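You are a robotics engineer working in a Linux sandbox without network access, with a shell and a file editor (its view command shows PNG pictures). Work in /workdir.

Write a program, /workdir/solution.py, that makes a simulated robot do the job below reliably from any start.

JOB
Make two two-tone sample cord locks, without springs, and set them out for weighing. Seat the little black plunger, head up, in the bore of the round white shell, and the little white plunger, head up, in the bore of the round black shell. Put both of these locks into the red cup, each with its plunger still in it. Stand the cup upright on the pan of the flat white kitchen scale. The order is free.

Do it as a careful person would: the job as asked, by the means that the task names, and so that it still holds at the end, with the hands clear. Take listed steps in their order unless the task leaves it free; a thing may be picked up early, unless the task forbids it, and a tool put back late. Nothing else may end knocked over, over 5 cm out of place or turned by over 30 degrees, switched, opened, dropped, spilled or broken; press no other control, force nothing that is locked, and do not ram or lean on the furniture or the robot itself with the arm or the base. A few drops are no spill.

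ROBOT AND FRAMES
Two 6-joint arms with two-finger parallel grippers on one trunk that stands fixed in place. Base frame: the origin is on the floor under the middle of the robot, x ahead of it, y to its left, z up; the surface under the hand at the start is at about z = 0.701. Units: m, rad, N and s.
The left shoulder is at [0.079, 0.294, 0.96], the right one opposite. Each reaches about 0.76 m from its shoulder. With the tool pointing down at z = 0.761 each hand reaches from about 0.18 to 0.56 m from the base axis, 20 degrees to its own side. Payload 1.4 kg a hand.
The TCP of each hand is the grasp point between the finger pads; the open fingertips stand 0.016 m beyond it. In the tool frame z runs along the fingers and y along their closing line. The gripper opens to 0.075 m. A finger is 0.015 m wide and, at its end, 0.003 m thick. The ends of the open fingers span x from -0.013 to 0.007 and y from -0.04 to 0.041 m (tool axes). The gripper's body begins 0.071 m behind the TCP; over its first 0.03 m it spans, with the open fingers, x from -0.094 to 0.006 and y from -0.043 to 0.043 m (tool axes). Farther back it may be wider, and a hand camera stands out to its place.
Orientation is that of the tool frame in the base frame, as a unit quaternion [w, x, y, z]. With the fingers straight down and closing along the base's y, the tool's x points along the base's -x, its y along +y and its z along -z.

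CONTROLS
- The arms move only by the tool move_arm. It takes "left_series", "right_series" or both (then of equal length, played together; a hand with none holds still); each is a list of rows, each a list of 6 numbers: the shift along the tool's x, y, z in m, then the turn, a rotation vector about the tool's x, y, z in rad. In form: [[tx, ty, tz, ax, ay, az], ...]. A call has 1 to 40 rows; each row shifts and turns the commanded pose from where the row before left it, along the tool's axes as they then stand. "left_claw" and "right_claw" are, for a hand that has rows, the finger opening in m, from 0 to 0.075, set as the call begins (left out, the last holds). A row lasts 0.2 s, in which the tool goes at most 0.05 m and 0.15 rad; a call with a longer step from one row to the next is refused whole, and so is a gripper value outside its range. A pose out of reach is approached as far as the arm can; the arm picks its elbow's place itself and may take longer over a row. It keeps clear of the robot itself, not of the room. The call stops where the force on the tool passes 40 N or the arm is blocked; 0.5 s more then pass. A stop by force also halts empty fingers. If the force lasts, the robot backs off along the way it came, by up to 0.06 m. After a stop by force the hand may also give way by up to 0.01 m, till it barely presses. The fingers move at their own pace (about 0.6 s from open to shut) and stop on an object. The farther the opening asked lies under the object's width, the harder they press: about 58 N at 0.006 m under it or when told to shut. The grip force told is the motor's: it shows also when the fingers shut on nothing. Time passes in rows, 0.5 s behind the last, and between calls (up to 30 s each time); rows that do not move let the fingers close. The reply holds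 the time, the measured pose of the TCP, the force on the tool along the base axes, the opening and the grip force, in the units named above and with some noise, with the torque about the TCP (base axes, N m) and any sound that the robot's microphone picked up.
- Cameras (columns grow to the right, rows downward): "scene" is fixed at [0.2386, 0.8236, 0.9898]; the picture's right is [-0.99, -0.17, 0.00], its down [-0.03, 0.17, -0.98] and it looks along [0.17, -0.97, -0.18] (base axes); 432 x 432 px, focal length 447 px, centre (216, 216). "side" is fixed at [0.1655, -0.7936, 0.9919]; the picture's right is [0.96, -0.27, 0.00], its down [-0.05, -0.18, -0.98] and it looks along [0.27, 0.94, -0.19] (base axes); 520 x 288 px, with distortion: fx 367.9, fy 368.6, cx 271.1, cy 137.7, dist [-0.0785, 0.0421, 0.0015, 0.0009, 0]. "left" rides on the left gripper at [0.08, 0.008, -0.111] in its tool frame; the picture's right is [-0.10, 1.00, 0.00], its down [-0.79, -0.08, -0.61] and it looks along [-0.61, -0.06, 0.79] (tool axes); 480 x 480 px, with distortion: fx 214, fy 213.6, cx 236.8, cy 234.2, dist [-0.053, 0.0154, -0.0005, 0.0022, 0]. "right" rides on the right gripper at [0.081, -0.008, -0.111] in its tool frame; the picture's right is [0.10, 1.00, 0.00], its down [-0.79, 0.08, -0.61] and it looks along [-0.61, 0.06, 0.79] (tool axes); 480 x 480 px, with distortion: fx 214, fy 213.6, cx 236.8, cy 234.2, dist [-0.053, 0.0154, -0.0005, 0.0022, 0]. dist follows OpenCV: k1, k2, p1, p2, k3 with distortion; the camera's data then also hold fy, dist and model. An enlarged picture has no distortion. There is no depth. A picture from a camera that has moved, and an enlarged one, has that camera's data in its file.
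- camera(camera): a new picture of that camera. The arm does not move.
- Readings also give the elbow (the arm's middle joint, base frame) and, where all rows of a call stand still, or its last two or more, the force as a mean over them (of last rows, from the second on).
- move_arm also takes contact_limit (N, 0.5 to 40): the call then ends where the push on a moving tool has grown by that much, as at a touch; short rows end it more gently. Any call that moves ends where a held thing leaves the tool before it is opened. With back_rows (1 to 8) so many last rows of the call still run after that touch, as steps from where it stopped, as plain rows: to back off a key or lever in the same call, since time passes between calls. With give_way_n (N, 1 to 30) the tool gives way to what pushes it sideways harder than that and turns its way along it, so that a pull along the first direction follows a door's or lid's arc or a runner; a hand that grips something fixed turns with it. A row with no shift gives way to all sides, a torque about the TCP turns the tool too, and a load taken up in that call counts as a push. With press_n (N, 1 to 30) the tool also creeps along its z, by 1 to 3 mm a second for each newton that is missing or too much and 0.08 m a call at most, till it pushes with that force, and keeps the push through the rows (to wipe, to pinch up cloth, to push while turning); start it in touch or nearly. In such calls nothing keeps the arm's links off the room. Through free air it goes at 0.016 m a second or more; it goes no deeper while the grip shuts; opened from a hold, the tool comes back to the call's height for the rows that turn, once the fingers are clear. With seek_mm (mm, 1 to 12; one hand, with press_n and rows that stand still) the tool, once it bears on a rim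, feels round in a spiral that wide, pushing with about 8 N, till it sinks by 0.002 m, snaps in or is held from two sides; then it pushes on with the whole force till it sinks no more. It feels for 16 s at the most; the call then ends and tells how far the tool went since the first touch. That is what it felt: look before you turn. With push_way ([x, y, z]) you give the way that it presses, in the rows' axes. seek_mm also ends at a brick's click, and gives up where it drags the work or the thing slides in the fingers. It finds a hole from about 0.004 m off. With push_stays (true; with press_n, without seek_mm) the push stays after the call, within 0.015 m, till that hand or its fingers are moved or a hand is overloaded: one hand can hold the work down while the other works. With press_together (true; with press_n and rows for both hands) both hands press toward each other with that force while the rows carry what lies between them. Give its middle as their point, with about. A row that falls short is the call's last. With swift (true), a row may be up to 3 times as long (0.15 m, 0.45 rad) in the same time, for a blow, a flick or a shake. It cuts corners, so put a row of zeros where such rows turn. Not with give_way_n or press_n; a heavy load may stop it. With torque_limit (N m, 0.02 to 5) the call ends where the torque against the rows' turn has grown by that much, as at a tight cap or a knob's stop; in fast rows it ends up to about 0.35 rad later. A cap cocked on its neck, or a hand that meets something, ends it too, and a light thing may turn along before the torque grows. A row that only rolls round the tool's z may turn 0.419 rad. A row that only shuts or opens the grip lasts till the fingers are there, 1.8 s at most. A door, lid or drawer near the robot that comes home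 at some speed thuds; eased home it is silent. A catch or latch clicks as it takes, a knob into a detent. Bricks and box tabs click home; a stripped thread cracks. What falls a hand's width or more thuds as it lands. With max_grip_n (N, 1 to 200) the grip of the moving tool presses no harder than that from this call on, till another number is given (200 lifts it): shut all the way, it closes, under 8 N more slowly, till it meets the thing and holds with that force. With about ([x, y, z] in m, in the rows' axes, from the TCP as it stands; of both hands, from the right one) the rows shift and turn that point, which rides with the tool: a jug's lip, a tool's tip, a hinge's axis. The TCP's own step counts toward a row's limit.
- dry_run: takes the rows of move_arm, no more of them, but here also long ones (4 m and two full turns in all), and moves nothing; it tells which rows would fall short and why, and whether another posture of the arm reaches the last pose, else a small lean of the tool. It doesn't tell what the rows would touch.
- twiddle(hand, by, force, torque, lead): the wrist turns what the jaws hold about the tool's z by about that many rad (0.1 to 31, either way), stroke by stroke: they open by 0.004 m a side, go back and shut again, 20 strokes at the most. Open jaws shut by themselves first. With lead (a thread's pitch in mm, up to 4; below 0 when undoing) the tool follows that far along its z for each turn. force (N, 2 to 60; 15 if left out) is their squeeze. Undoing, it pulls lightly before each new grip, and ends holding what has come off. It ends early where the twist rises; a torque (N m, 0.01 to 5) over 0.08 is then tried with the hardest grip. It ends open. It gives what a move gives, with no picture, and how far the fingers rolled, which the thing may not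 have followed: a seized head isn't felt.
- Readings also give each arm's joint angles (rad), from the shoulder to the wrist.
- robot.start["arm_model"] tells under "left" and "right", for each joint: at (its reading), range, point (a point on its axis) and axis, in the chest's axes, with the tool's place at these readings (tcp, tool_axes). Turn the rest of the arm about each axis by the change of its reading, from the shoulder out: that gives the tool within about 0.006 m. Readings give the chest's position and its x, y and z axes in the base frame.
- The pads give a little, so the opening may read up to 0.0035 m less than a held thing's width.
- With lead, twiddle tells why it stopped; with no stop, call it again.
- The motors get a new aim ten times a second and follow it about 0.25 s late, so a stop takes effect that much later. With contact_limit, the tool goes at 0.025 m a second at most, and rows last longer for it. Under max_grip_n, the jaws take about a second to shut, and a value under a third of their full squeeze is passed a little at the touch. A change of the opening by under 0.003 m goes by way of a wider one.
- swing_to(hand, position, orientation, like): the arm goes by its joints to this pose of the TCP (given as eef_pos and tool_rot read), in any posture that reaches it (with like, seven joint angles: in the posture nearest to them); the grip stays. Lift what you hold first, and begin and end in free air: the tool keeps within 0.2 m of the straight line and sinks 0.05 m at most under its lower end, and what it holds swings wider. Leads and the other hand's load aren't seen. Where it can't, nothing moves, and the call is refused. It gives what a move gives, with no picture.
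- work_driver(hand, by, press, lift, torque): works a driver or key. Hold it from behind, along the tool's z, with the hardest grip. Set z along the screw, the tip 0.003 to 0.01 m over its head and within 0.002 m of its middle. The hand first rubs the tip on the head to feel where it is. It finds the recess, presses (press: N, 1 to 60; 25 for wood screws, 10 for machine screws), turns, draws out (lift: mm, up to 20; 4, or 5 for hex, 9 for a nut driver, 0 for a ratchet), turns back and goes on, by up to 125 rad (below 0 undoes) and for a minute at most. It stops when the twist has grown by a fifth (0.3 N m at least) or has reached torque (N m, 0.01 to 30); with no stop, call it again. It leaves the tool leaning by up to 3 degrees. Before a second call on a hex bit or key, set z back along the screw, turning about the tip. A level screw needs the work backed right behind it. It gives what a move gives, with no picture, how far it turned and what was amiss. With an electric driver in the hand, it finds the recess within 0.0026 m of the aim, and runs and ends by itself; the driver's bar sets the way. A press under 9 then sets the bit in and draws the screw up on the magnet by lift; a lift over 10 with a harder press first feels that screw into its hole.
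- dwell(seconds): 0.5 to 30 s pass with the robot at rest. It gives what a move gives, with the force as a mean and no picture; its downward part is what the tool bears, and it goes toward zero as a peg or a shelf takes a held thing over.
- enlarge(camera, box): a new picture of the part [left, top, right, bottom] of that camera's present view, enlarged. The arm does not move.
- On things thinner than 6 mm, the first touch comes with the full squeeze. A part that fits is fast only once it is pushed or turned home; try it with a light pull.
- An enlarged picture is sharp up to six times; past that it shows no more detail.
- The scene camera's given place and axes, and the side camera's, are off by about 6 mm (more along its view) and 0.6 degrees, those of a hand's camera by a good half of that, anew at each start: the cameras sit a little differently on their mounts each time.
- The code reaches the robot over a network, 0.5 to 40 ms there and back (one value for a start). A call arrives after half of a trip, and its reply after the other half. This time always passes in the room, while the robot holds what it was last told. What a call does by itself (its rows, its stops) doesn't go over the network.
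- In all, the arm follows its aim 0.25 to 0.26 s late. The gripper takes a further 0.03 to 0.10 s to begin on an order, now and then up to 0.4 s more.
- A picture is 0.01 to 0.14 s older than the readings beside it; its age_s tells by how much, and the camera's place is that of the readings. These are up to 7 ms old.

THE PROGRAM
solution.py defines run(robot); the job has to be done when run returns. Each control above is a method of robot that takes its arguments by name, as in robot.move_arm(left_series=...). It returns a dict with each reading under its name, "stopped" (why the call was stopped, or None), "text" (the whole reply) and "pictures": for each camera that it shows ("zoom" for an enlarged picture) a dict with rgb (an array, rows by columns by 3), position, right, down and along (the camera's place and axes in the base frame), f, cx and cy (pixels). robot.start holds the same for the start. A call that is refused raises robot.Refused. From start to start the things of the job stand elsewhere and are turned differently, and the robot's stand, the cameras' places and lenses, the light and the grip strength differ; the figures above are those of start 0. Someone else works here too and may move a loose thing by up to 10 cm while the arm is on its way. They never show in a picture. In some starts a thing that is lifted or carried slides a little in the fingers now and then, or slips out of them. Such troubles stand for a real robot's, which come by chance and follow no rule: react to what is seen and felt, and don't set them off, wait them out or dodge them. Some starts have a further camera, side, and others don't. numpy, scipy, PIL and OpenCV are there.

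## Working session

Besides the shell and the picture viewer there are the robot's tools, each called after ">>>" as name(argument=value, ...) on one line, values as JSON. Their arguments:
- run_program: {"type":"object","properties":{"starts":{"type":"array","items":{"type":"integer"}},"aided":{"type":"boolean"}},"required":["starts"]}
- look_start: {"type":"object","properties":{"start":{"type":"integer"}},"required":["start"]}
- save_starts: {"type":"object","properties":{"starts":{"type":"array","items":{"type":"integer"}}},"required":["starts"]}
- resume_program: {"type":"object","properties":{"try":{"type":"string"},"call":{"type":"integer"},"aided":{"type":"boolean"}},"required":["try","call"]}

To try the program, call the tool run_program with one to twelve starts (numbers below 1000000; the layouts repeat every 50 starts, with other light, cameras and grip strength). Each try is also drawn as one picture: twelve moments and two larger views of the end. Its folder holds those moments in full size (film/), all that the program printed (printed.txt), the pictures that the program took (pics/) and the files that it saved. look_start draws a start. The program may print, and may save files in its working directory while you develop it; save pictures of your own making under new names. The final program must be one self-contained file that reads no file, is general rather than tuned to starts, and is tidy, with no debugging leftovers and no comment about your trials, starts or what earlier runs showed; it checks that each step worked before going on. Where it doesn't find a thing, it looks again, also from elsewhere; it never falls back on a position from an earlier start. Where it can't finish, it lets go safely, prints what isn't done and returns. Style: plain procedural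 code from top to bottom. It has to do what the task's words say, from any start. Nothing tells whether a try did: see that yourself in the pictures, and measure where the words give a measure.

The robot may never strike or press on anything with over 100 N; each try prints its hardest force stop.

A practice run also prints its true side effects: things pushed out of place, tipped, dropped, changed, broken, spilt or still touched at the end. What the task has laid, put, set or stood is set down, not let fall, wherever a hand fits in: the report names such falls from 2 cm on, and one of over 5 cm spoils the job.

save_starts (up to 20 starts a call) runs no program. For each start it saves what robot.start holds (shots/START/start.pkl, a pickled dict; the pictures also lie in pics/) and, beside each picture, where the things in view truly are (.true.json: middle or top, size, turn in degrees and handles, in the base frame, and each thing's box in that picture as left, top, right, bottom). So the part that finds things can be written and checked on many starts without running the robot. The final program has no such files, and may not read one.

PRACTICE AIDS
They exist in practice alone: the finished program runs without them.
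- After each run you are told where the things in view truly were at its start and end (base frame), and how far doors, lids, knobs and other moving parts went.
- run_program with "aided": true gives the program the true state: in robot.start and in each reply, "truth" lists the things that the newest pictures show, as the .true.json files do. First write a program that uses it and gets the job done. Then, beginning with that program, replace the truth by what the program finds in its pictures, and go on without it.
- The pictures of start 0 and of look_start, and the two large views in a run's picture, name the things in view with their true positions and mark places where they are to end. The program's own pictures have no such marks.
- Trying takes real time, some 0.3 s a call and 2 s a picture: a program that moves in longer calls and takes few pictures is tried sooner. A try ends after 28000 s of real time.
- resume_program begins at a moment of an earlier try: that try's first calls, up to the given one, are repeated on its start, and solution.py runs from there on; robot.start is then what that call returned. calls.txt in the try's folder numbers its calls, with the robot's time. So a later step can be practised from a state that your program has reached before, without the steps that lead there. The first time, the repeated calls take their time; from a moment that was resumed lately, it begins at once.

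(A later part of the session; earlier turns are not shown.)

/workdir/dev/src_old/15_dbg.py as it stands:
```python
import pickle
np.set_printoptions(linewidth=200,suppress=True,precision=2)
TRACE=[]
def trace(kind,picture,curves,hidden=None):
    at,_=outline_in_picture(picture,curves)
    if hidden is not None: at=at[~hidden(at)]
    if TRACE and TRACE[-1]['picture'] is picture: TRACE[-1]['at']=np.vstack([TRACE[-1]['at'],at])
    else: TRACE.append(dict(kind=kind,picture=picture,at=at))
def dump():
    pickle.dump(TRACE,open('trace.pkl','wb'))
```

>>> run_program(starts=[1,22,31,13])

```text
start 1: the program ran to its end; ended at 22 s after 22 calls; force stops 0; side effects: none; picture: runs/024_start1/film.png
truly, at the start (base frame, m): cord lock plunger middle [0.341, -0.04, 0.709], turned -123.0 degrees; shell bore top [0.316, 0.046, 0.702], turned -124.0 degrees; cord lock plunger middle [0.261, -0.028, 0.709], turned -68.0 degrees; shell bore top [0.368, 0.05, 0.702], turned -14.0 degrees; cord lock shell middle [0.368, 0.05, 0.709], turned -14.0 degrees; red cup for rejects middle [0.51, 0.09, 0.734], turned -90.0 degrees; cord lock shell middle [0.316, 0.046, 0.709], turned -124.0 degrees; kitchen scale pan top [0.708, 0.06, 0.719], turned -90.0 degrees; captive push button middle [0.509, 0.251, 0.724], slid to -0.0 (shut 0.0, open 0.003); cord lock middle [0.508, 0.229, 0.718], turned 20.0 degrees; cord lock middle [0.509, 0.251, 0.717], turned -157.0 degrees; cord lock middle [0.513, 0.276, 0.718], turned 151.0 degrees; captive push button middle [0.51, 0.283, 0.717], slid to -0.0 (shut 0.0, open 0.003); cord lock middle [0.523, 0.209, 0.718], turned -3.0 degrees; captive push button middle [0.522, 0.217, 0.716], slid to -0.0 (shut 0.0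, open 0.003); cord lock middle [0.532, 0.274, 0.718], turned 180.0 degrees
truly, at the end (base frame, m): cord lock plunger middle [0.341, -0.04, 0.709], turned -123.0 degrees; shell bore top [0.316, 0.046, 0.702], turned -124.0 degrees; cord lock plunger middle [0.261, -0.028, 0.709], turned -68.0 degrees; shell bore top [0.368, 0.05, 0.702], turned -14.0 degrees; cord lock shell middle [0.368, 0.05, 0.709], turned -14.0 degrees; red cup for rejects middle [0.51, 0.09, 0.734], turned -90.0 degrees; cord lock shell middle [0.316, 0.046, 0.709], turned -124.0 degrees; kitchen scale pan top [0.708, 0.06, 0.719], turned -90.0 degrees; small spring middle [0.456, 0.036, 0.703], turned -84.0 degrees; cord lock middle [0.508, 0.229, 0.718], turned 20.0 degrees; small spring middle [0.468, 0.025, 0.703], turned 104.0 degrees; captive push button middle [0.509, 0.251, 0.724], slid to -0.0 (shut 0.0, open 0.003); cord lock middle [0.523, 0.209, 0.718], turned -3.0 degrees; small spring middle [0.479, 0.028, 0.703], turned -148.0 degrees; captive push button middle [0.522, 0.217, 0.716], slid to -0.0 (shut 0.0, open 0.003); cord lock middle [0.509, 0.251, 0.717], turned -157.0 degrees
truly, parts that move: captive push button slides from 0 (shut) to 3 (open) mm: -0 at the start, -0 to -0 on the way, -0 at the end; kitchen scale tare button slides from 0 (shut) to 2 (open) mm: -0 at the start, -0 to -0 on the way, -0 at the end

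start 22: the program ran to its end; ended at 33 s after 43 calls; force stops 0; side effects: none; picture: runs/024_start22/film.png
truly, at the start (base frame, m): cord lock plunger middle [0.262, -0.199, 0.709], turned 111.0 degrees; shell bore top [0.191, 0.052, 0.702], turned 39.0 degrees; cord lock plunger middle [0.23, -0.115, 0.709], turned 74.0 degrees; shell bore top [0.239, -0.045, 0.702], turned -111.0 degrees; cord lock shell middle [0.239, -0.045, 0.709], turned -111.0 degrees; red cup for rejects middle [0.414, 0.091, 0.734], turned -5.0 degrees; cord lock shell middle [0.191, 0.052, 0.709], turned 39.0 degrees; kitchen scale pan top [0.608, 0.06, 0.719], turned -90.0 degrees; captive push button middle [0.409, 0.25, 0.724], slid to -0.0 (shut 0.0, open 0.003); cord lock middle [0.408, 0.229, 0.718], turned 20.0 degrees; cord lock middle [0.423, 0.209, 0.718], turned -3.0 degrees; cord lock middle [0.409, 0.25, 0.717], turned -157.0 degrees; cord lock middle [0.441, 0.209, 0.718], turned -14.0 degrees; cord lock middle [0.439, 0.248, 0.718], turned 122.0 degrees; cord lock middle [0.413, 0.276, 0.718], turned 151.0 degrees; captive push button middle [0.41, 0.283, 0.717], slid to -0.0 (shut 0.0, open 0.003)
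truly, at the end (base frame, m): cord lock plunger middle [0.262, -0.199, 0.709], turned 111.0 degrees; shell bore top [0.191, 0.052, 0.702], turned 39.0 degrees; cord lock plunger middle [0.23, -0.115, 0.709], turned 74.0 degrees; shell bore top [0.239, -0.045, 0.702], turned -111.0 degrees; cord lock shell middle [0.239, -0.045, 0.709], turned -111.0 degrees; red cup for rejects middle [0.414, 0.091, 0.734], turned -5.0 degrees; cord lock shell middle [0.191, 0.052, 0.709], turned 39.0 degrees; kitchen scale pan top [0.608, 0.06, 0.719], turned -90.0 degrees; plastic box middle [0.491, -0.2, 0.74], turned -57.0 degrees; cord lock middle [0.427, 0.298, 0.718], turned -66.0 degrees; captive push button middle [0.41, 0.283, 0.717], slid to -0.0 (shut 0.0, open 0.003); cord lock middle [0.413, 0.276, 0.718], turned 151.0 degrees; captive push button middle [0.409, 0.25, 0.724], slid to -0.0 (shut 0.0, open 0.003); kitchen scale tare button middle [0.504, 0.005, 0.72], slid to -0.0 (shut 0.0, open 0.002); captive push button middle [0.45, 0.283, 0.724], slid to -0.0 (shut 0.0, open 0.003); cord lock middle [0.432, 0.274, 0.718], turned 180.0 degrees
truly, parts that move: captive push button slides from 0 (shut) to 3 (open) mm: -0 at the start, -0 to -0 on the way, -0 at the end; kitchen scale tare button slides from 0 (shut) to 2 (open) mm: -0 at the start, -0 to -0 on the way, -0 at the end

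start 31: the program ran to its end; ended at 61 s after 80 calls; force stops 0; side effects: none; picture: runs/024_start31/film.png
truly, at the start (base frame, m): cord lock plunger middle [0.424, -0.047, 0.709], turned 123.0 degrees; shell bore top [0.626, 0.027, 0.702], turned 13.0 degrees; cord lock plunger middle [0.478, -0.024, 0.709], turned 24.0 degrees; shell bore top [0.633, 0.138, 0.702], turned 175.0 degrees; cord lock shell middle [0.633, 0.138, 0.709], turned 175.0 degrees; red cup for rejects middle [0.59, -0.11, 0.734], turned 180.0 degrees; cord lock shell middle [0.626, 0.027, 0.709], turned 13.0 degrees; kitchen scale pan top [0.56, -0.308, 0.719], turned 180.0 degrees; plastic box middle [0.3, -0.191, 0.74], turned -147.0 degrees; kitchen scale tare button middle [0.505, -0.204, 0.72], slid to -0.0 (shut 0.0, open 0.002); bowl of soapy water middle [0.088, -0.275, 0.725], turned 180.0 degrees; kitchen scale middle [0.56, -0.29, 0.71], turned 180.0 degrees; captive push button middle [0.235, -0.507, 0.712], slid to -0.0 (shut 0.0, open 0.003); cord lock middle [0.261, -0.517, 0.713], turned 55.0 degrees; cord lock middle [0.233, -0.514, 0.713], turned -145.0 degrees
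truly, at the end (base frame, m): cord lock plunger middle [0.424, -0.047, 0.709], turned 123.0 degrees; shell bore top [0.626, 0.027, 0.702], turned 13.0 degrees; cord lock plunger middle [0.478, -0.024, 0.709], turned 24.0 degrees; shell bore top [0.633, 0.138, 0.702], turned 175.0 degrees; cord lock shell middle [0.633, 0.138, 0.709], turned 175.0 degrees; red cup for rejects middle [0.59, -0.11, 0.734], turned 180.0 degrees; cord lock shell middle [0.626, 0.027, 0.709], turned 13.0 degrees; kitchen scale pan top [0.56, -0.308, 0.719], turned 180.0 degrees; plastic box middle [0.3, -0.191, 0.74], turned -147.0 degrees; kitchen scale tare button middle [0.505, -0.204, 0.72], slid to -0.0 (shut 0.0, open 0.002); cord lock middle [0.261, -0.517, 0.713], turned 55.0 degrees; captive push button middle [0.235, -0.507, 0.712], slid to -0.0 (shut 0.0, open 0.003); cord lock middle [0.233, -0.514, 0.713], turned -145.0 degrees; cord lock middle [0.196, -0.518, 0.713], turned 128.0 degrees; captive push button middle [0.195, -0.526, 0.712], slid to -0.0 (shut 0.0, open 0.003); captive push button middle [0.228, -0.552, 0.712], slid to -0.0 (shut 0.0, open 0.003)
truly, parts that move: kitchen scale tare button slides from 0 (shut) to 2 (open) mm: -0 at the start, -0 to -0 on the way, -0 at the end; captive push button slides from 0 (shut) to 3 (open) mm: -0 at the start, -0 to -0 on the way, -0 at the end

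start 13: the program ran to its end; ended at 23 s after 27 calls; force stops 0; side effects: none; picture: runs/024_start13/film.png
truly, at the start (base frame, m): cord lock plunger middle [0.3, 0.005, 0.709], turned -19.0 degrees; shell bore top [0.221, 0.215, 0.702], turned 79.0 degrees; cord lock plunger middle [0.264, 0.092, 0.709], turned 23.0 degrees; shell bore top [0.334, 0.161, 0.702], turned -160.0 degrees; cord lock shell middle [0.334, 0.161, 0.709], turned -160.0 degrees; red cup for rejects middle [0.46, 0.19, 0.734], turned -90.0 degrees; cord lock shell middle [0.221, 0.215, 0.709], turned 79.0 degrees; kitchen scale pan top [0.658, 0.16, 0.719], turned -90.0 degrees; captive push button middle [0.459, 0.35, 0.724], slid to -0.0 (shut 0.0, open 0.003); cord lock middle [0.458, 0.329, 0.718], turned 20.0 degrees; cord lock middle [0.473, 0.309, 0.718], turned -3.0 degrees; cord lock middle [0.459, 0.35, 0.717], turned -157.0 degrees; cord lock middle [0.463, 0.376, 0.718], turned 151.0 degrees; cord lock middle [0.491, 0.309, 0.718], turned -14.0 degrees; cord lock middle [0.489, 0.348, 0.718], turned 122.0 degrees; captive push button middle [0.493, 0.353, 0.722], slid to -0.0 (shut 0.0, open 0.003)
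truly, at the end (base frame, m): cord lock plunger middle [0.3, 0.005, 0.709], turned -19.0 degrees; shell bore top [0.221, 0.215, 0.702], turned 79.0 degrees; cord lock plunger middle [0.264, 0.092, 0.709], turned 23.0 degrees; shell bore top [0.334, 0.161, 0.702], turned -160.0 degrees; cord lock shell middle [0.334, 0.161, 0.709], turned -160.0 degrees; red cup for rejects middle [0.46, 0.19, 0.734], turned -90.0 degrees; cord lock shell middle [0.221, 0.215, 0.709], turned 79.0 degrees; kitchen scale pan top [0.658, 0.16, 0.719], turned -90.0 degrees; small spring middle [0.429, 0.128, 0.703], turned -148.0 degrees; small spring middle [0.468, 0.138, 0.703], turned 123.0 degrees; small spring middle [0.482, 0.137, 0.703], turned 60.0 degrees; small spring middle [0.481, 0.12, 0.703], turned 160.0 degrees; small spring middle [0.484, 0.11, 0.703], turned -1.0 degrees; cord lock middle [0.473, 0.309, 0.718], turned -3.0 degrees; kitchen scale tare button middle [0.554, 0.105, 0.72], slid to -0.0 (shut 0.0, open 0.002); cord lock middle [0.458, 0.329, 0.718], turned 20.0 degrees
truly, parts that move: captive push button slides from 0 (shut) to 3 (open) mm: -0 at the start, -0 to -0 on the way, -0 at the end; kitchen scale tare button slides from 0 (shut) to 2 (open) mm: -0 at the start, -0 to -0 on the way, -0 at the end
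```

```bash
cd /workdir; ls; ls dev dev/src; wc -l dev/src/*; cat dev/mk.sh
```

```text
dev
pics
runs
shots
solution.py
start0
view
dev:
an1.py
an2.py
an3.py
exp_a.py
exp_base.py
exp_data.py
exp_dry.py
exp_ins.py
exp_prof.py
exp_s.py
exp_side.py
exp_sv.py
exp_t.py
exp_tips.py
keep.pkl
kin.py
lay.py
layouts.pkl
lib.py
mk.sh
mont.py
one.py
prof.py
sheet.py
src
src_old
summ.py
t10.py
t11.py
t12.py
t2.py
t3.py
t4.py
t5.py
t6.py
t7.py
t8.py
t9.py
tfit.py
tr.py
views.pkl

dev/src:
10_kin.py
15_dbg.py
20_move.py
30_fit.py
40_look.py
50_scene.py
55_measure.py
60_plan.py
65_search.py
  113 dev/src/10_kin.py
   16 dev/src/15_dbg.py
  129 dev/src/20_move.py
  170 dev/src/30_fit.py
  110 dev/src/40_look.py
  162 dev/src/50_scene.py
   99 dev/src/55_measure.py
  118 dev/src/60_plan.py
   92 dev/src/65_search.py
 1009 total
#!/bin/sh
# mk.sh experiment-files : builds solution.py from the sources and an experiment
cd /workdir && cat dev/src/[1-8]*.py "$@" > solution.py && python3 -c "import ast;ast.parse(open('solution.py').read())"
```

```bash
cd /workdir; cat dev/src/10_kin.py dev/src/15_dbg.py dev/src/20_move.py
```

```text
import cv2
import numpy as np
from scipy import ndimage
from scipy.spatial.transform import Rotation

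HANDS = ("left", "right")
JOINTS = [0, 1, 3, 4, 5, 6]  # the six joints that move, among the seven that are read
UP = np.array([0.0, 0.0, 1.0])
TIP = 0.016  # the fingertips' place along the tool's z

OTHER = {"black": "white", "white": "black"}
PARTS = [(kind, tone) for kind in ("shell", "plunger") for tone in OTHER]

TABLE = 0.701
CUP, CUP_HEIGHT = 0.0405, 0.065  # radius and height of the rim
BOWL, BOWL_HEIGHT = 0.1, 0.065
BOX_HEIGHT = 0.078
SCALE_LENGTH, SCALE_WIDTH, SCALE_HEIGHT = 0.22, 0.17, 0.018
BUTTON = np.array([-0.085, -0.057])  # the tare button, ahead of and left of the scale's middle


# ---------------------------------------------------------------- geometry

def unit(v):
    return v / np.linalg.norm(v)


def turn(rotvec):
    return cv2.Rodrigues(np.asarray(rotvec, float))[0]


def turn_vector(matrix):
    return Rotation.from_matrix(matrix).as_rotvec()


def wrap(angle):
    return (angle + np.pi) % (2 * np.pi) - np.pi


def heading(yaw):
    return np.array([np.cos(yaw), np.sin(yaw), 0.0])


def tool_axes(yaw, tilt=0.0, roll=0.0):
    """Fingers down, camera looking toward yaw; tilt leans the fingers that way, roll sideways."""
    return turn([0, 0, yaw]) @ turn([roll, 0, 0]) @ turn([0, -tilt, 0]) @ np.diag([-1.0, 1.0, -1.0])


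# ---------------------------------------------------------------- kinematics

def make_arm(start, hand):
    model = start["arm_model"][hand]
    chest = np.array(start["chest position"])
    axes = np.array(model["axis"])[JOINTS]
    at = np.array(model["at"])[JOINTS]
    return {
        "hand": hand,
        "at": at,
        "range": np.array(model["range"])[JOINTS],
        "points": np.array(model["point"])[JOINTS] + chest,
        "axes": axes / np.linalg.norm(axes, axis=1, keepdims=True),
        "tcp": np.array(model["tcp"]) + chest,
        "tool": Rotation.from_matrix(np.array(model["tool_axes"]).T).as_matrix(),
        "q": at.copy(),  # joint angles as read
        "aim": at.copy(),  # where the motors are believed to aim
        "band": np.array([3.8, 13.5, 5.0, 4.5, 5.0, 4.5]) * 1e-3,  # lag of a sliding joint
        "load": np.zeros((0, 4)),  # what the hand holds, as balls in the tool's frame
        "measured": False,
        "parked": False,
    }


def forward(arm, q):
    """The TCP's place and axes, and the Jacobian, at joint angles q."""
    rot, shift, points, axes = np.eye(3), np.zeros(3), [], []
    for point, axis, angle in zip(arm["points"], arm["axes"], q - arm["at"]):
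        points.append(rot @ point + shift)
        axes.append(rot @ axis)
        step = turn(axis * angle)
        shift = shift + rot @ (point - step @ point)
        rot = rot @ step
    place = rot @ arm["tcp"] + shift
    axes = np.array(axes)
    return place, rot @ arm["tool"], np.vstack([np.cross(axes, place - np.array(points)).T, axes.T])


def inverse(arm, place, axes, seed=None, margin=0.03):
    """Joint angles for a pose of the TCP, or None if it is out of reach."""
    if seed is None:
        away = place - arm["points"][0]
        bearing = np.arctan2(away[1], away[0])
        sign = arm["axes"][0][2]
        twist = wrap(np.arctan2(axes[1, 1], axes[0, 1]) - np.pi / 2 - bearing)
        seed = np.array([sign * bearing, 0.7, 1.6, 0.6, 1.57, -sign * twist])
    q = np.array(seed, float)
    for _ in range(30):
        p, rot, jacobian = forward(arm, q)
        error = np.r_[place - p, cv2.Rodrigues(axes @ rot.T)[0].ravel()]
        if np.abs(error).max() < 2e-5:
            low, high = arm["range"].T
            return q if np.all(q > low + margin) and np.all(q < high - margin) and q[2] > 0.55 else None
        step = np.linalg.solve(jacobian.T @ jacobian + 1e-5 * np.eye(6), jacobian.T @ error)
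        q += step * min(1.0, 0.4 / np.abs(step).max())
    return None


def read_joints(arm, reply):
    """The joint readings, refined by the finer reading of the TCP."""
    read = np.array(reply[arm["hand"] + "_joint angles"])[JOINTS]
    place, _, jacobian = forward(arm, read)
    system = np.vstack([jacobian[:3] / 1.2e-4, np.eye(6) / 3e-4])
    target = np.r_[(np.array(reply[arm["hand"] + "_eef_pos"]) - place) / 1.2e-4, np.zeros(6)]
    return read + np.linalg.lstsq(system, target, rcond=None)[0]
import pickle, time
np.set_printoptions(linewidth=200,suppress=True,precision=2)
TRACE=[]
def trace(kind,picture,curves):
    at,_=outline_in_picture(picture,curves)
    at=at[in_sight(picture,at)]
    if TRACE and TRACE[-1]['picture']['rgb'] is picture['rgb']: TRACE[-1]['at']=np.vstack([TRACE[-1]['at'],at]);TRACE[-1]['kind']+=' '+kind
    else: TRACE.append(dict(kind=kind,picture={k:v for k,v in picture.items() if k not in('field','channels')},at=at))
def dump():
    pickle.dump(TRACE,open('trace.pkl','wb'))
def log(job,*a):
    print('%5.1f #%d'%(job['reply']['clock'],len(TRACE)-1),*[('%.3f'%x if isinstance(x,float) else x) for x in a],file=open('log.txt','a'))
def truth(job,arm,label=''):
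    if 'truth' not in job['robot'].start: return
    T=job['robot'].camera(camera=arm['hand'])['truth']
    log(job,'  TRUTH',label,*['%s%s/%s'%(t['name'].split()[-1][:2],np.round(np.array(t['centre'])*1000).astype(int).tolist(),t['tilt']) for t in T if t['name'] in('cord lock plunger','cord lock shell','red cup for rejects')])


# ---------------------------------------------------------------- moving

def pose(arm):
    return forward(arm, arm["q"])[:2]


def stance(arm):
    """The fingertips' place and the tool's yaw, tilt and roll, as six numbers."""
    place, axes = pose(arm)
    yaw, roll, pitch = Rotation.from_matrix(axes @ np.diag([-1.0, 1.0, -1.0])).as_euler("ZXY")
    return np.r_[place + TIP * axes[:, 2], yaw, -pitch, roll]


def stance_pose(target):
    axes = tool_axes(*target[3:])
    return target[:3] - TIP * axes[:, 2], axes


def shifted(target, shift):
    return target + np.r_[shift, 0, 0, 0]


def rows_between(arm, aims):
    """Rows that take the commanded pose through these sets of joint angles."""
    rows, (place, axes, _) = [], forward(arm, aims[0])
    for aim in aims[1:]:
        next_place, next_axes, _ = forward(arm, aim)
        row = np.r_[axes.T @ (next_place - place), turn_vector(axes.T @ next_axes)]
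        parts = int(np.ceil(max(np.linalg.norm(row[:3]) / 0.047, np.linalg.norm(row[3:]) / 0.145, 1e-9)))
        for part in range(parts):
            shift = turn(row[3:] * part / parts).T @ row[:3]
            rows.append([float(x) for x in np.r_[shift, row[3:]] / parts])
        place, axes = next_place, next_axes
    return rows


def play(job, arm, aims, claw=None, **options):
    """Sends the motors through these aims. A joint that slid tells where its aim really is."""
    hand, before = arm["hand"], arm["q"]
    rows = rows_between(arm, [arm["aim"]] + list(aims))
    if claw is not None:
        options[hand + "_claw"] = float(claw)
    for first in range(0, len(rows), 40):
        reply = job["robot"].move_arm(**{hand + "_series": rows[first:first + 40]}, **options)
        if reply["stopped"]:
            break
    job["reply"] = reply
    q, band = read_joints(arm, reply), arm["band"]
    arm["q"], arm["parked"] = q, False
    last = aims[-1] - (aims[-2] if len(aims) > 1 else arm["aim"])
    way = np.sign(np.where(np.abs(last) > 2 * band, last, q - before))
    slid = np.abs(q - before) > 0.0035
    short = "out of reach" in reply["text"]
    if reply["stopped"] or short:
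        arm["aim"] = q.copy()
    else:
        arm["aim"] = np.where(slid, q + way * band, np.clip(aims[-1], q - band, q + band))
    return not reply["stopped"] and not short


def follow(job, arm, path, **options):
    """Takes the joints along a path, leading each by its lag so that it ends where it should."""
    aims, last, lead = [], arm["q"], np.zeros(6)
    for q in path:
        step = q - last
        lead = np.where(np.abs(step) > 0.0012, np.sign(step) * arm["band"], lead)
        aims.append(q + lead)
        last = q
    return play(job, arm, aims, **options)


def glide(arm, targets, stride=0.03):
    """Joint angles along straight ways from stance to stance, or None if out of reach."""
    path, q, last = [], arm["q"], stance(arm)
    for target in targets:
        step = target - last
        count = int(np.ceil(max(np.linalg.norm(step[:3]) / stride, np.linalg.norm(step[3:]) / 0.11, 1e-9)))
        for share in np.arange(1, count + 1) / count:
            q = inverse(arm, *stance_pose(last + share * step), q, 0.0)
            if q is None:
                return None
            path.append(q)
        last = target
    return path


def go(job, arm, *targets, stride=0.03, **options):
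    path = glide(arm, targets, stride)
    return path is not None and follow(job, arm, path, **options)


def sweep(arm, start, end):
    """Joint angles along the straight way in joint space."""
    (p0, r0, _), (p1, r1, _) = forward(arm, start), forward(arm, end)
    count = max(np.linalg.norm(p1 - p0) / 0.035, np.linalg.norm(turn_vector(r0.T @ r1)) / 0.11, np.abs(end - start).max() / 0.15)
    count = int(np.ceil(count + 1e-9))
    return [start + (end - start) * step / count for step in range(1, count + 1)]


def stand_still(job, arm, rows, **options):
    """Rows without a step, for the fingers to move or for the arm's own pressing and seeking."""
    job["reply"] = job["robot"].move_arm(**{arm["hand"] + "_series": [[0.0] * 6] * rows}, **options)
    arm["q"] = read_joints(arm, job["reply"])
    arm["aim"] = np.clip(arm["aim"], arm["q"] - arm["band"], arm["q"] + arm["band"])


def opening_of(job, arm):
    return job["reply"][arm["hand"] + "_opening"]


def press_down(job, arm, up, force, rows, **options):
    """Creeps down until the tool bears on something."""
    stand_still(job, arm, rows, press_n=force, push_way=[float(x) for x in -up @ pose(arm)[1]], **options)


def open_fingers(job, arm, opening):
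    stand_still(job, arm, 3, **{arm["hand"] + "_claw": opening})
    arm["load"] = np.zeros((0, 4))


def shut_fingers(job, arm, force):
    """Shuts the fingers until they press, and tells how far apart they stay."""
    for _ in range(3):
        stand_still(job, arm, 6, max_grip_n=force, **{arm["hand"] + "_claw": 0.0})
        if job["reply"][arm["hand"] + "_grip_force"] > 0.6 * force:
            break
    return opening_of(job, arm)
```

```bash
cd /workdir; cat dev/src/30_fit.py dev/src/40_look.py
```

```text
# ---------------------------------------------------------------- fitting parts in enlarged pictures
# Places and directions in this section are in the camera's own frame.

BALL = 0.0095  # a shell is a ball of this radius,
BALL_BELOW, BALL_ABOVE = 0.0082, 0.0076  # cut off so far below and above its middle,
BORE = 0.0054  # with a bore of this radius
PEG, PEG_HEIGHT = 0.00485, 0.0152  # a plunger's radius and height,
HEAD, SKIRT_AT, HEAD_AT = 0.005, 0.00245, 0.0143  # its head's radius, and the heights of its two widest edges
SEATED = 0.0088  # how far from the shell's middle the head's edge of a seated plunger lies


def camera_axes(picture):
    axes = np.column_stack([picture["right"], picture["down"], picture["along"]])
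    u, _, vt = np.linalg.svd(axes)
    return u @ vt


def pixels(picture, points):
    return points[..., :2] / points[..., 2:] * picture["f"] + [picture["cx"], picture["cy"]]


def ray(picture, pixel):
    return np.array([(pixel[0] - picture["cx"]) / picture["f"], (pixel[1] - picture["cy"]) / picture["f"], 1.0])


def edge_channels(picture):
    """Brightness and warmth of colour, scaled so that their edges count alike."""
    if "channels" not in picture:
        red, green, blue = np.moveaxis(picture["rgb"].astype(np.float32), -1, 0)
        grey = 0.3 * red + 0.5 * green + 0.2 * blue
        warmth = 3.0 * (0.5 * (red + green) - blue * np.median((red + green + 1) / (2 * blue + 1)))
        picture["channels"] = np.dstack([cv2.GaussianBlur(grey, (0, 0), 0.8), cv2.GaussianBlur(warmth, (0, 0), 1.3)])
    return picture["channels"]


def ring(middle, axis, radius, angles, toward):
    """Points and tangents of a circle; angle 0 lies on the side of the direction toward."""
    first = unit(toward - axis * (toward @ axis))
    second = np.cross(axis, first)
    cos, sin = np.cos(angles)[:, None], np.sin(angles)[:, None]
    return middle + radius * (cos * first + sin * second), cos * second - sin * first


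def shell_outline(middle, axis, bore=False):
    """The curves that a shell shows: its limb and, if asked, the edge of its bore."""
    view, distance = unit(middle), np.linalg.norm(middle)
    limb_middle = middle - view * BALL ** 2 / distance
    limb_radius = BALL * np.sqrt(1 - (BALL / distance) ** 2)
    circle = np.linspace(0, 2 * np.pi, 150, endpoint=False)
    curves = [ring(limb_middle, view, limb_radius, circle, np.array([0.0, 1.0, 0.0]))]
    if bore:
        curves.append(ring(middle + BALL_ABOVE * axis, axis, BORE, circle[::2], -view))
    return curves


def plunger_outline(middle, axis):
    """The curves that a plunger shows: the near edge of its skirt, its sides and the far edge of its head."""
    foot = middle - PEG_HEIGHT / 2 * axis
    if foot @ axis > 0:
        skirt_way = foot
    else:
        skirt_way = -foot
    limit = np.arccos(min(0.9, 1.3 * PEG / np.linalg.norm(np.cross(foot, axis))))
    curves = [ring(foot + SKIRT_AT * axis, axis, PEG, np.linspace(-limit, limit, 40), skirt_way),
              ring(foot + HEAD_AT * axis, axis, HEAD, np.linspace(limit, 2 * np.pi - limit, 50), skirt_way)]
    heights = np.linspace(SKIRT_AT, HEAD_AT - 0.002, 12)[:, None]
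    for flank in ring(foot, axis, PEG, np.array([-limit, limit]), -foot)[0]:
        curves.append((flank + heights * axis, np.tile(axis, (len(heights), 1))))
    return curves


def leaned(axis, angles):
    """An axis turned by two small angles."""
    first = unit(np.cross(axis, [1.0, 0.0, 0.0]))
    return unit(axis + angles[0] * first + angles[1] * np.cross(axis, first))


def outline_in_picture(picture, curves):
    points, tangents = (np.vstack(part) for part in zip(*curves))
    at = pixels(picture, points)
    along = pixels(picture, points + 1e-4 * tangents) - at
    along /= np.linalg.norm(along, axis=1, keepdims=True) + 1e-12
    return at, along[:, ::-1] * [1, -1]


def edge_offsets(channels, at, normals, reach):
    """How far along each normal the nearest clear edge lies, and how strong it is."""
    steps = np.arange(-reach - 1, reach + 1.01, 0.5)
    profile = 0
    for slide in (-2.0, -1.0, 0.0, 1.0, 2.0):
        spots = (at + slide * normals[:, ::-1] * [1, -1])[:, None] + steps[:, None] * normals[:, None]
        spots = spots.astype(np.float32)
        profile = profile + cv2.remap(channels, spots[..., 0], spots[..., 1], cv2.INTER_CUBIC, borderMode=cv2.BORDER_REPLICATE) / 5
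    slope = np.linalg.norm(profile[:, 2:] - profile[:, :-2], axis=2)
    steps = steps[1:-1]
    peaks = (slope[:, 1:-1] >= slope[:, :-2]) & (slope[:, 1:-1] > slope[:, 2:])
    score = peaks * np.sqrt(slope[:, 1:-1]) * np.exp(-0.5 * (steps[1:-1] / (0.8 * reach)) ** 2)
    best, rows = score.argmax(axis=1) + 1, np.arange(len(at))
    before, top, after = slope[rows, best - 1], slope[rows, best], slope[rows, best + 1]
    offsets = steps[best] + 0.25 * np.clip((after - before) / np.maximum(2 * top - before - after, 1e-6), -1, 1)
    return offsets, np.where(score.max(axis=1) > 0, top, 0.0)


def in_sight(picture, at):
    """Which of these pixels lie in the picture and aren't hidden."""
    across, down = np.clip(np.round(at).astype(int), 0, 479).T
    return np.all((at > 3) & (at < 476), axis=1) & picture["open"][down, across]


def fit_outline(picture, outline, start, spread, reaches=(6, 4, 3, 2, 2)):
    """Moves an outline's parameters onto the edges. Returns them and the share of it that fits."""
    values, spread = np.array(start, float), np.array(spread, float)
    for reach in reaches:
        at, normals = outline_in_picture(picture, outline(values))
        offsets, strength = edge_offsets(edge_channels(picture), at, normals, reach)
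        seen = in_sight(picture, at)
        trust = seen * np.clip((strength - 1.0) / 4.0, 0, 1)
        slopes = np.column_stack([((outline_in_picture(picture, outline(values + step))[0] - at) * normals).sum(axis=1) / step.sum()
                                  for step in np.diag(spread * 1e-3)])
        change = np.zeros(len(values))
        for width in np.geomspace(reach, 0.25 * reach, 6):
            miss = offsets - slopes @ change
            weight = trust / (1 + (miss / width) ** 2) ** 2
            normal = slopes.T @ (weight[:, None] * slopes) + np.diag(0.5 / spread ** 2)
            change = np.linalg.solve(normal, slopes.T @ (weight * offsets) + 0.5 * (start - values) / spread ** 2)
        values = values + change
    return values, (trust * (np.abs(miss) < 0.8)).sum() / max(seen.sum(), 0.3 * len(seen))


def edge_field(dx, dy, seen, clear, blur):
    """Edges as doubled directions; those that are stronger than clear count little more for it."""
    scale = seen / ((dx ** 2 + dy ** 2).sum(axis=2) + clear ** 2)
    return [cv2.GaussianBlur(np.float32(part.sum(axis=2) * scale), (0, 0), blur) for part in (dx ** 2 - dy ** 2, 2 * dx * dy)]


def best_shifts(picture, curves, reach, count):
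    """The shifts in the picture, up to reach, at which an outline lies best on edges."""
    at, normals = outline_in_picture(picture, curves)
    if "field" not in picture:
        smooth = cv2.GaussianBlur(edge_channels(picture), (0, 0), 1.2)
        dy, dx = np.gradient(smooth, axis=(0, 1))
        picture["field"] = np.dstack(edge_field(dx, dy, picture["open"], 2.0, 1.3))
    field = picture["field"]
    total = np.zeros((2 * reach + 1, 2 * reach + 1), np.float32)
    for (u, v), (nx, ny) in list(zip(np.round(at).astype(int), normals))[::2]:
        left, top = max(u - reach, 0), max(v - reach, 0)
        patch = field[top:max(v + reach + 1, 0), left:max(u + reach + 1, 0)] @ np.float32([nx * nx - ny * ny, 2 * nx * ny])
        total[top - v + reach:, left - u + reach:][:patch.shape[0], :patch.shape[1]] += patch
    shifts = []
    for _ in range(count):
        v, u = np.unravel_index(total.argmax(), total.shape)
        shifts.append(np.array([u - reach, v - reach], float))
        total[max(v - 6, 0):v + 7, max(u - 6, 0):u + 7] = -np.inf
    return shifts


def find_outline(picture, shape, guess, reach, sizes=(1.0, 0.955, 1.045, 0.91, 1.09)):
    """Finds a shape, a function of its place, within reach (m) of a guess. Returns the place and the share that fits."""
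    best = (guess, 0.0)
    spread = [0.01, 0.01, 0.01 if len(sizes) > 1 else 0.0001]
    for size in sizes:
        place = guess * size
        for shift in best_shifts(picture, shape(place), int(reach * picture["f"] / place[2]), 2):
            start = ray(picture, pixels(picture, place) + shift) * place[2]
            best = max(best, fit_outline(picture, shape, start, spread), key=lambda found: found[1])
        if best[1] > 0.7:
            break
    return best


# ---------------------------------------------------------------- looking with a hand's camera

FINGER = np.array([[0.006, 0.0, TIP], [0.006, 0.003, TIP], [-0.006, 0.0, TIP], [-0.006, 0.003, TIP],
                   [0.007, 0.0, -0.01], [0.007, 0.007, -0.01], [-0.027, 0.0, -0.01], [-0.027, 0.007, -0.01],
                   [0.007, 0.0, -0.044], [0.007, 0.02, -0.044], [-0.07, 0.0, -0.044], [-0.07, 0.02, -0.044]])


def mount_camera(arm, picture):
    """Notes the lens of the hand's camera and how it sits on the tool."""
    place, axes = pose(arm)
    arm["lens"] = picture
    arm["eye"] = axes.T @ (picture["position"] - place)
    arm["eye_axes"] = axes.T @ camera_axes(picture)


def camera_pose(arm):
    place, axes = pose(arm)
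    return place + axes @ arm["eye"], axes @ arm["eye_axes"]


def tool_to_camera(arm, points):
    return (points - arm["eye"]) @ arm["eye_axes"]


def lens_matrix(picture):
    return np.array([[picture["f"], 0, picture["cx"]], [0, picture.get("fy", picture["f"]), picture["cy"]], [0, 0, 1]])


def lens_pixels(picture, points):
    """Where points in the camera's frame show in a whole picture."""
    flat = np.asarray(points, float).reshape(-1, 1, 3)
    return cv2.projectPoints(flat, np.zeros(3), np.zeros(3), lens_matrix(picture), picture.get("dist"))[0][:, 0]


def enlarged(job, arm, box):
    picture = job["robot"].enlarge(camera=arm["hand"], box=box)["pictures"]["zoom"]
    picture["eye"], picture["axes"] = camera_pose(arm)
    picture["open"] = ~finger_cover(arm, picture, opening_of(job, arm))
    return picture


def close_up(job, arm, point, size=80):
    """An enlarged picture round a point in the camera's frame."""
    left, top = np.clip(np.round(lens_pixels(arm["lens"], point)[0] - size / 2), 0, 480 - size)
    return enlarged(job, arm, [int(left), int(top), int(left) + size, int(top) + size])


def wide_view(job, arm):
    picture = enlarged(job, arm, [0, 0, 480, 480])
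    picture["open"][295:] = False  # the gripper's body
    picture["open"] = ndimage.binary_erosion(picture["open"], iterations=3 if arm["measured"] else 9)
    return picture


def in_camera(picture, place):
    return (place - picture["eye"]) @ picture["axes"]


def in_room(picture, point):
    return picture["eye"] + picture["axes"] @ point


def hull_mask(picture, at, margin=4):
    mask = np.zeros(picture["rgb"].shape[:2], np.uint8)
    cv2.fillConvexPoly(mask, cv2.convexHull(np.round(at).astype(np.int32)), 1)
    return cv2.dilate(mask, np.ones((2 * margin + 1,) * 2, np.uint8)) > 0


def finger_cover(arm, picture, opening):
    """The pixels that lie behind the fingers."""
    corners = FINGER + [0, opening / 2, 0]
    return np.any([hull_mask(picture, pixels(picture, tool_to_camera(arm, corners * [1, side, 1]))) for side in (-1, 1)], axis=0)


def find_fingertips(arm, picture, opening):
    """The point between the fingertips' front corners, in the camera's frame, or None."""
    expected = tool_to_camera(arm, np.array([[0.006, side * (opening / 2 + 0.0016), TIP] for side in (-1, 1)]))
    across = unit(np.diff(pixels(picture, expected), axis=0)[0])
    down = np.array([-across[1], across[0]])
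    grey = cv2.GaussianBlur(picture["rgb"].astype(np.float32).mean(axis=2), (0, 0), 0.8)
    rays = []
    for corner in pixels(picture, expected):
        rows, columns = np.mgrid[:grey.shape[0], :grey.shape[1]]
        along = (columns - corner[0]) * down[0] + (rows - corner[1]) * down[1]
        aside = (columns - corner[0]) * across[0] + (rows - corner[1]) * across[1]
        window = (np.abs(aside) < 85) & (along > -90) & (along < 130)
        dark, bright = np.percentile(grey[window], [5, 70])
        labels, count = ndimage.label(window & (grey < (dark + bright) / 2))
        if count == 0 or bright < 1.8 * dark:
            return None
        finger = labels == 1 + np.argmax(ndimage.sum(along > 110, labels, np.arange(1, count + 1)))
        end = np.sort(along[finger])[min(25, finger.sum() - 1)]
        stub = finger & (along > end + 4) & (along < end + 14)
        if abs(end) > 80 or not 180 < stub.sum() < 420:
            return None
        rays.append(ray(picture, corner + end * down + aside[stub].mean() * across))
    scale = np.linalg.norm(expected[1] - expected[0]) / np.linalg.norm(rays[1] - rays[0])
    middle = (rays[0] + rays[1]) / 2 * scale
    return middle - expected.mean(axis=0)


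def measure_hand(job, arm):
    """Corrects the camera's place on the tool by where it sees the open, empty fingertips."""
    picture = close_up(job, arm, tool_to_camera(arm, np.array([0.003, 0.0, TIP])))
    shift = find_fingertips(arm, picture, opening_of(job, arm))
    if shift is not None and np.linalg.norm(shift) < 0.012:
        arm["eye"], arm["measured"] = arm["eye"] - arm["eye_axes"] @ shift, True
    return arm["measured"]
```

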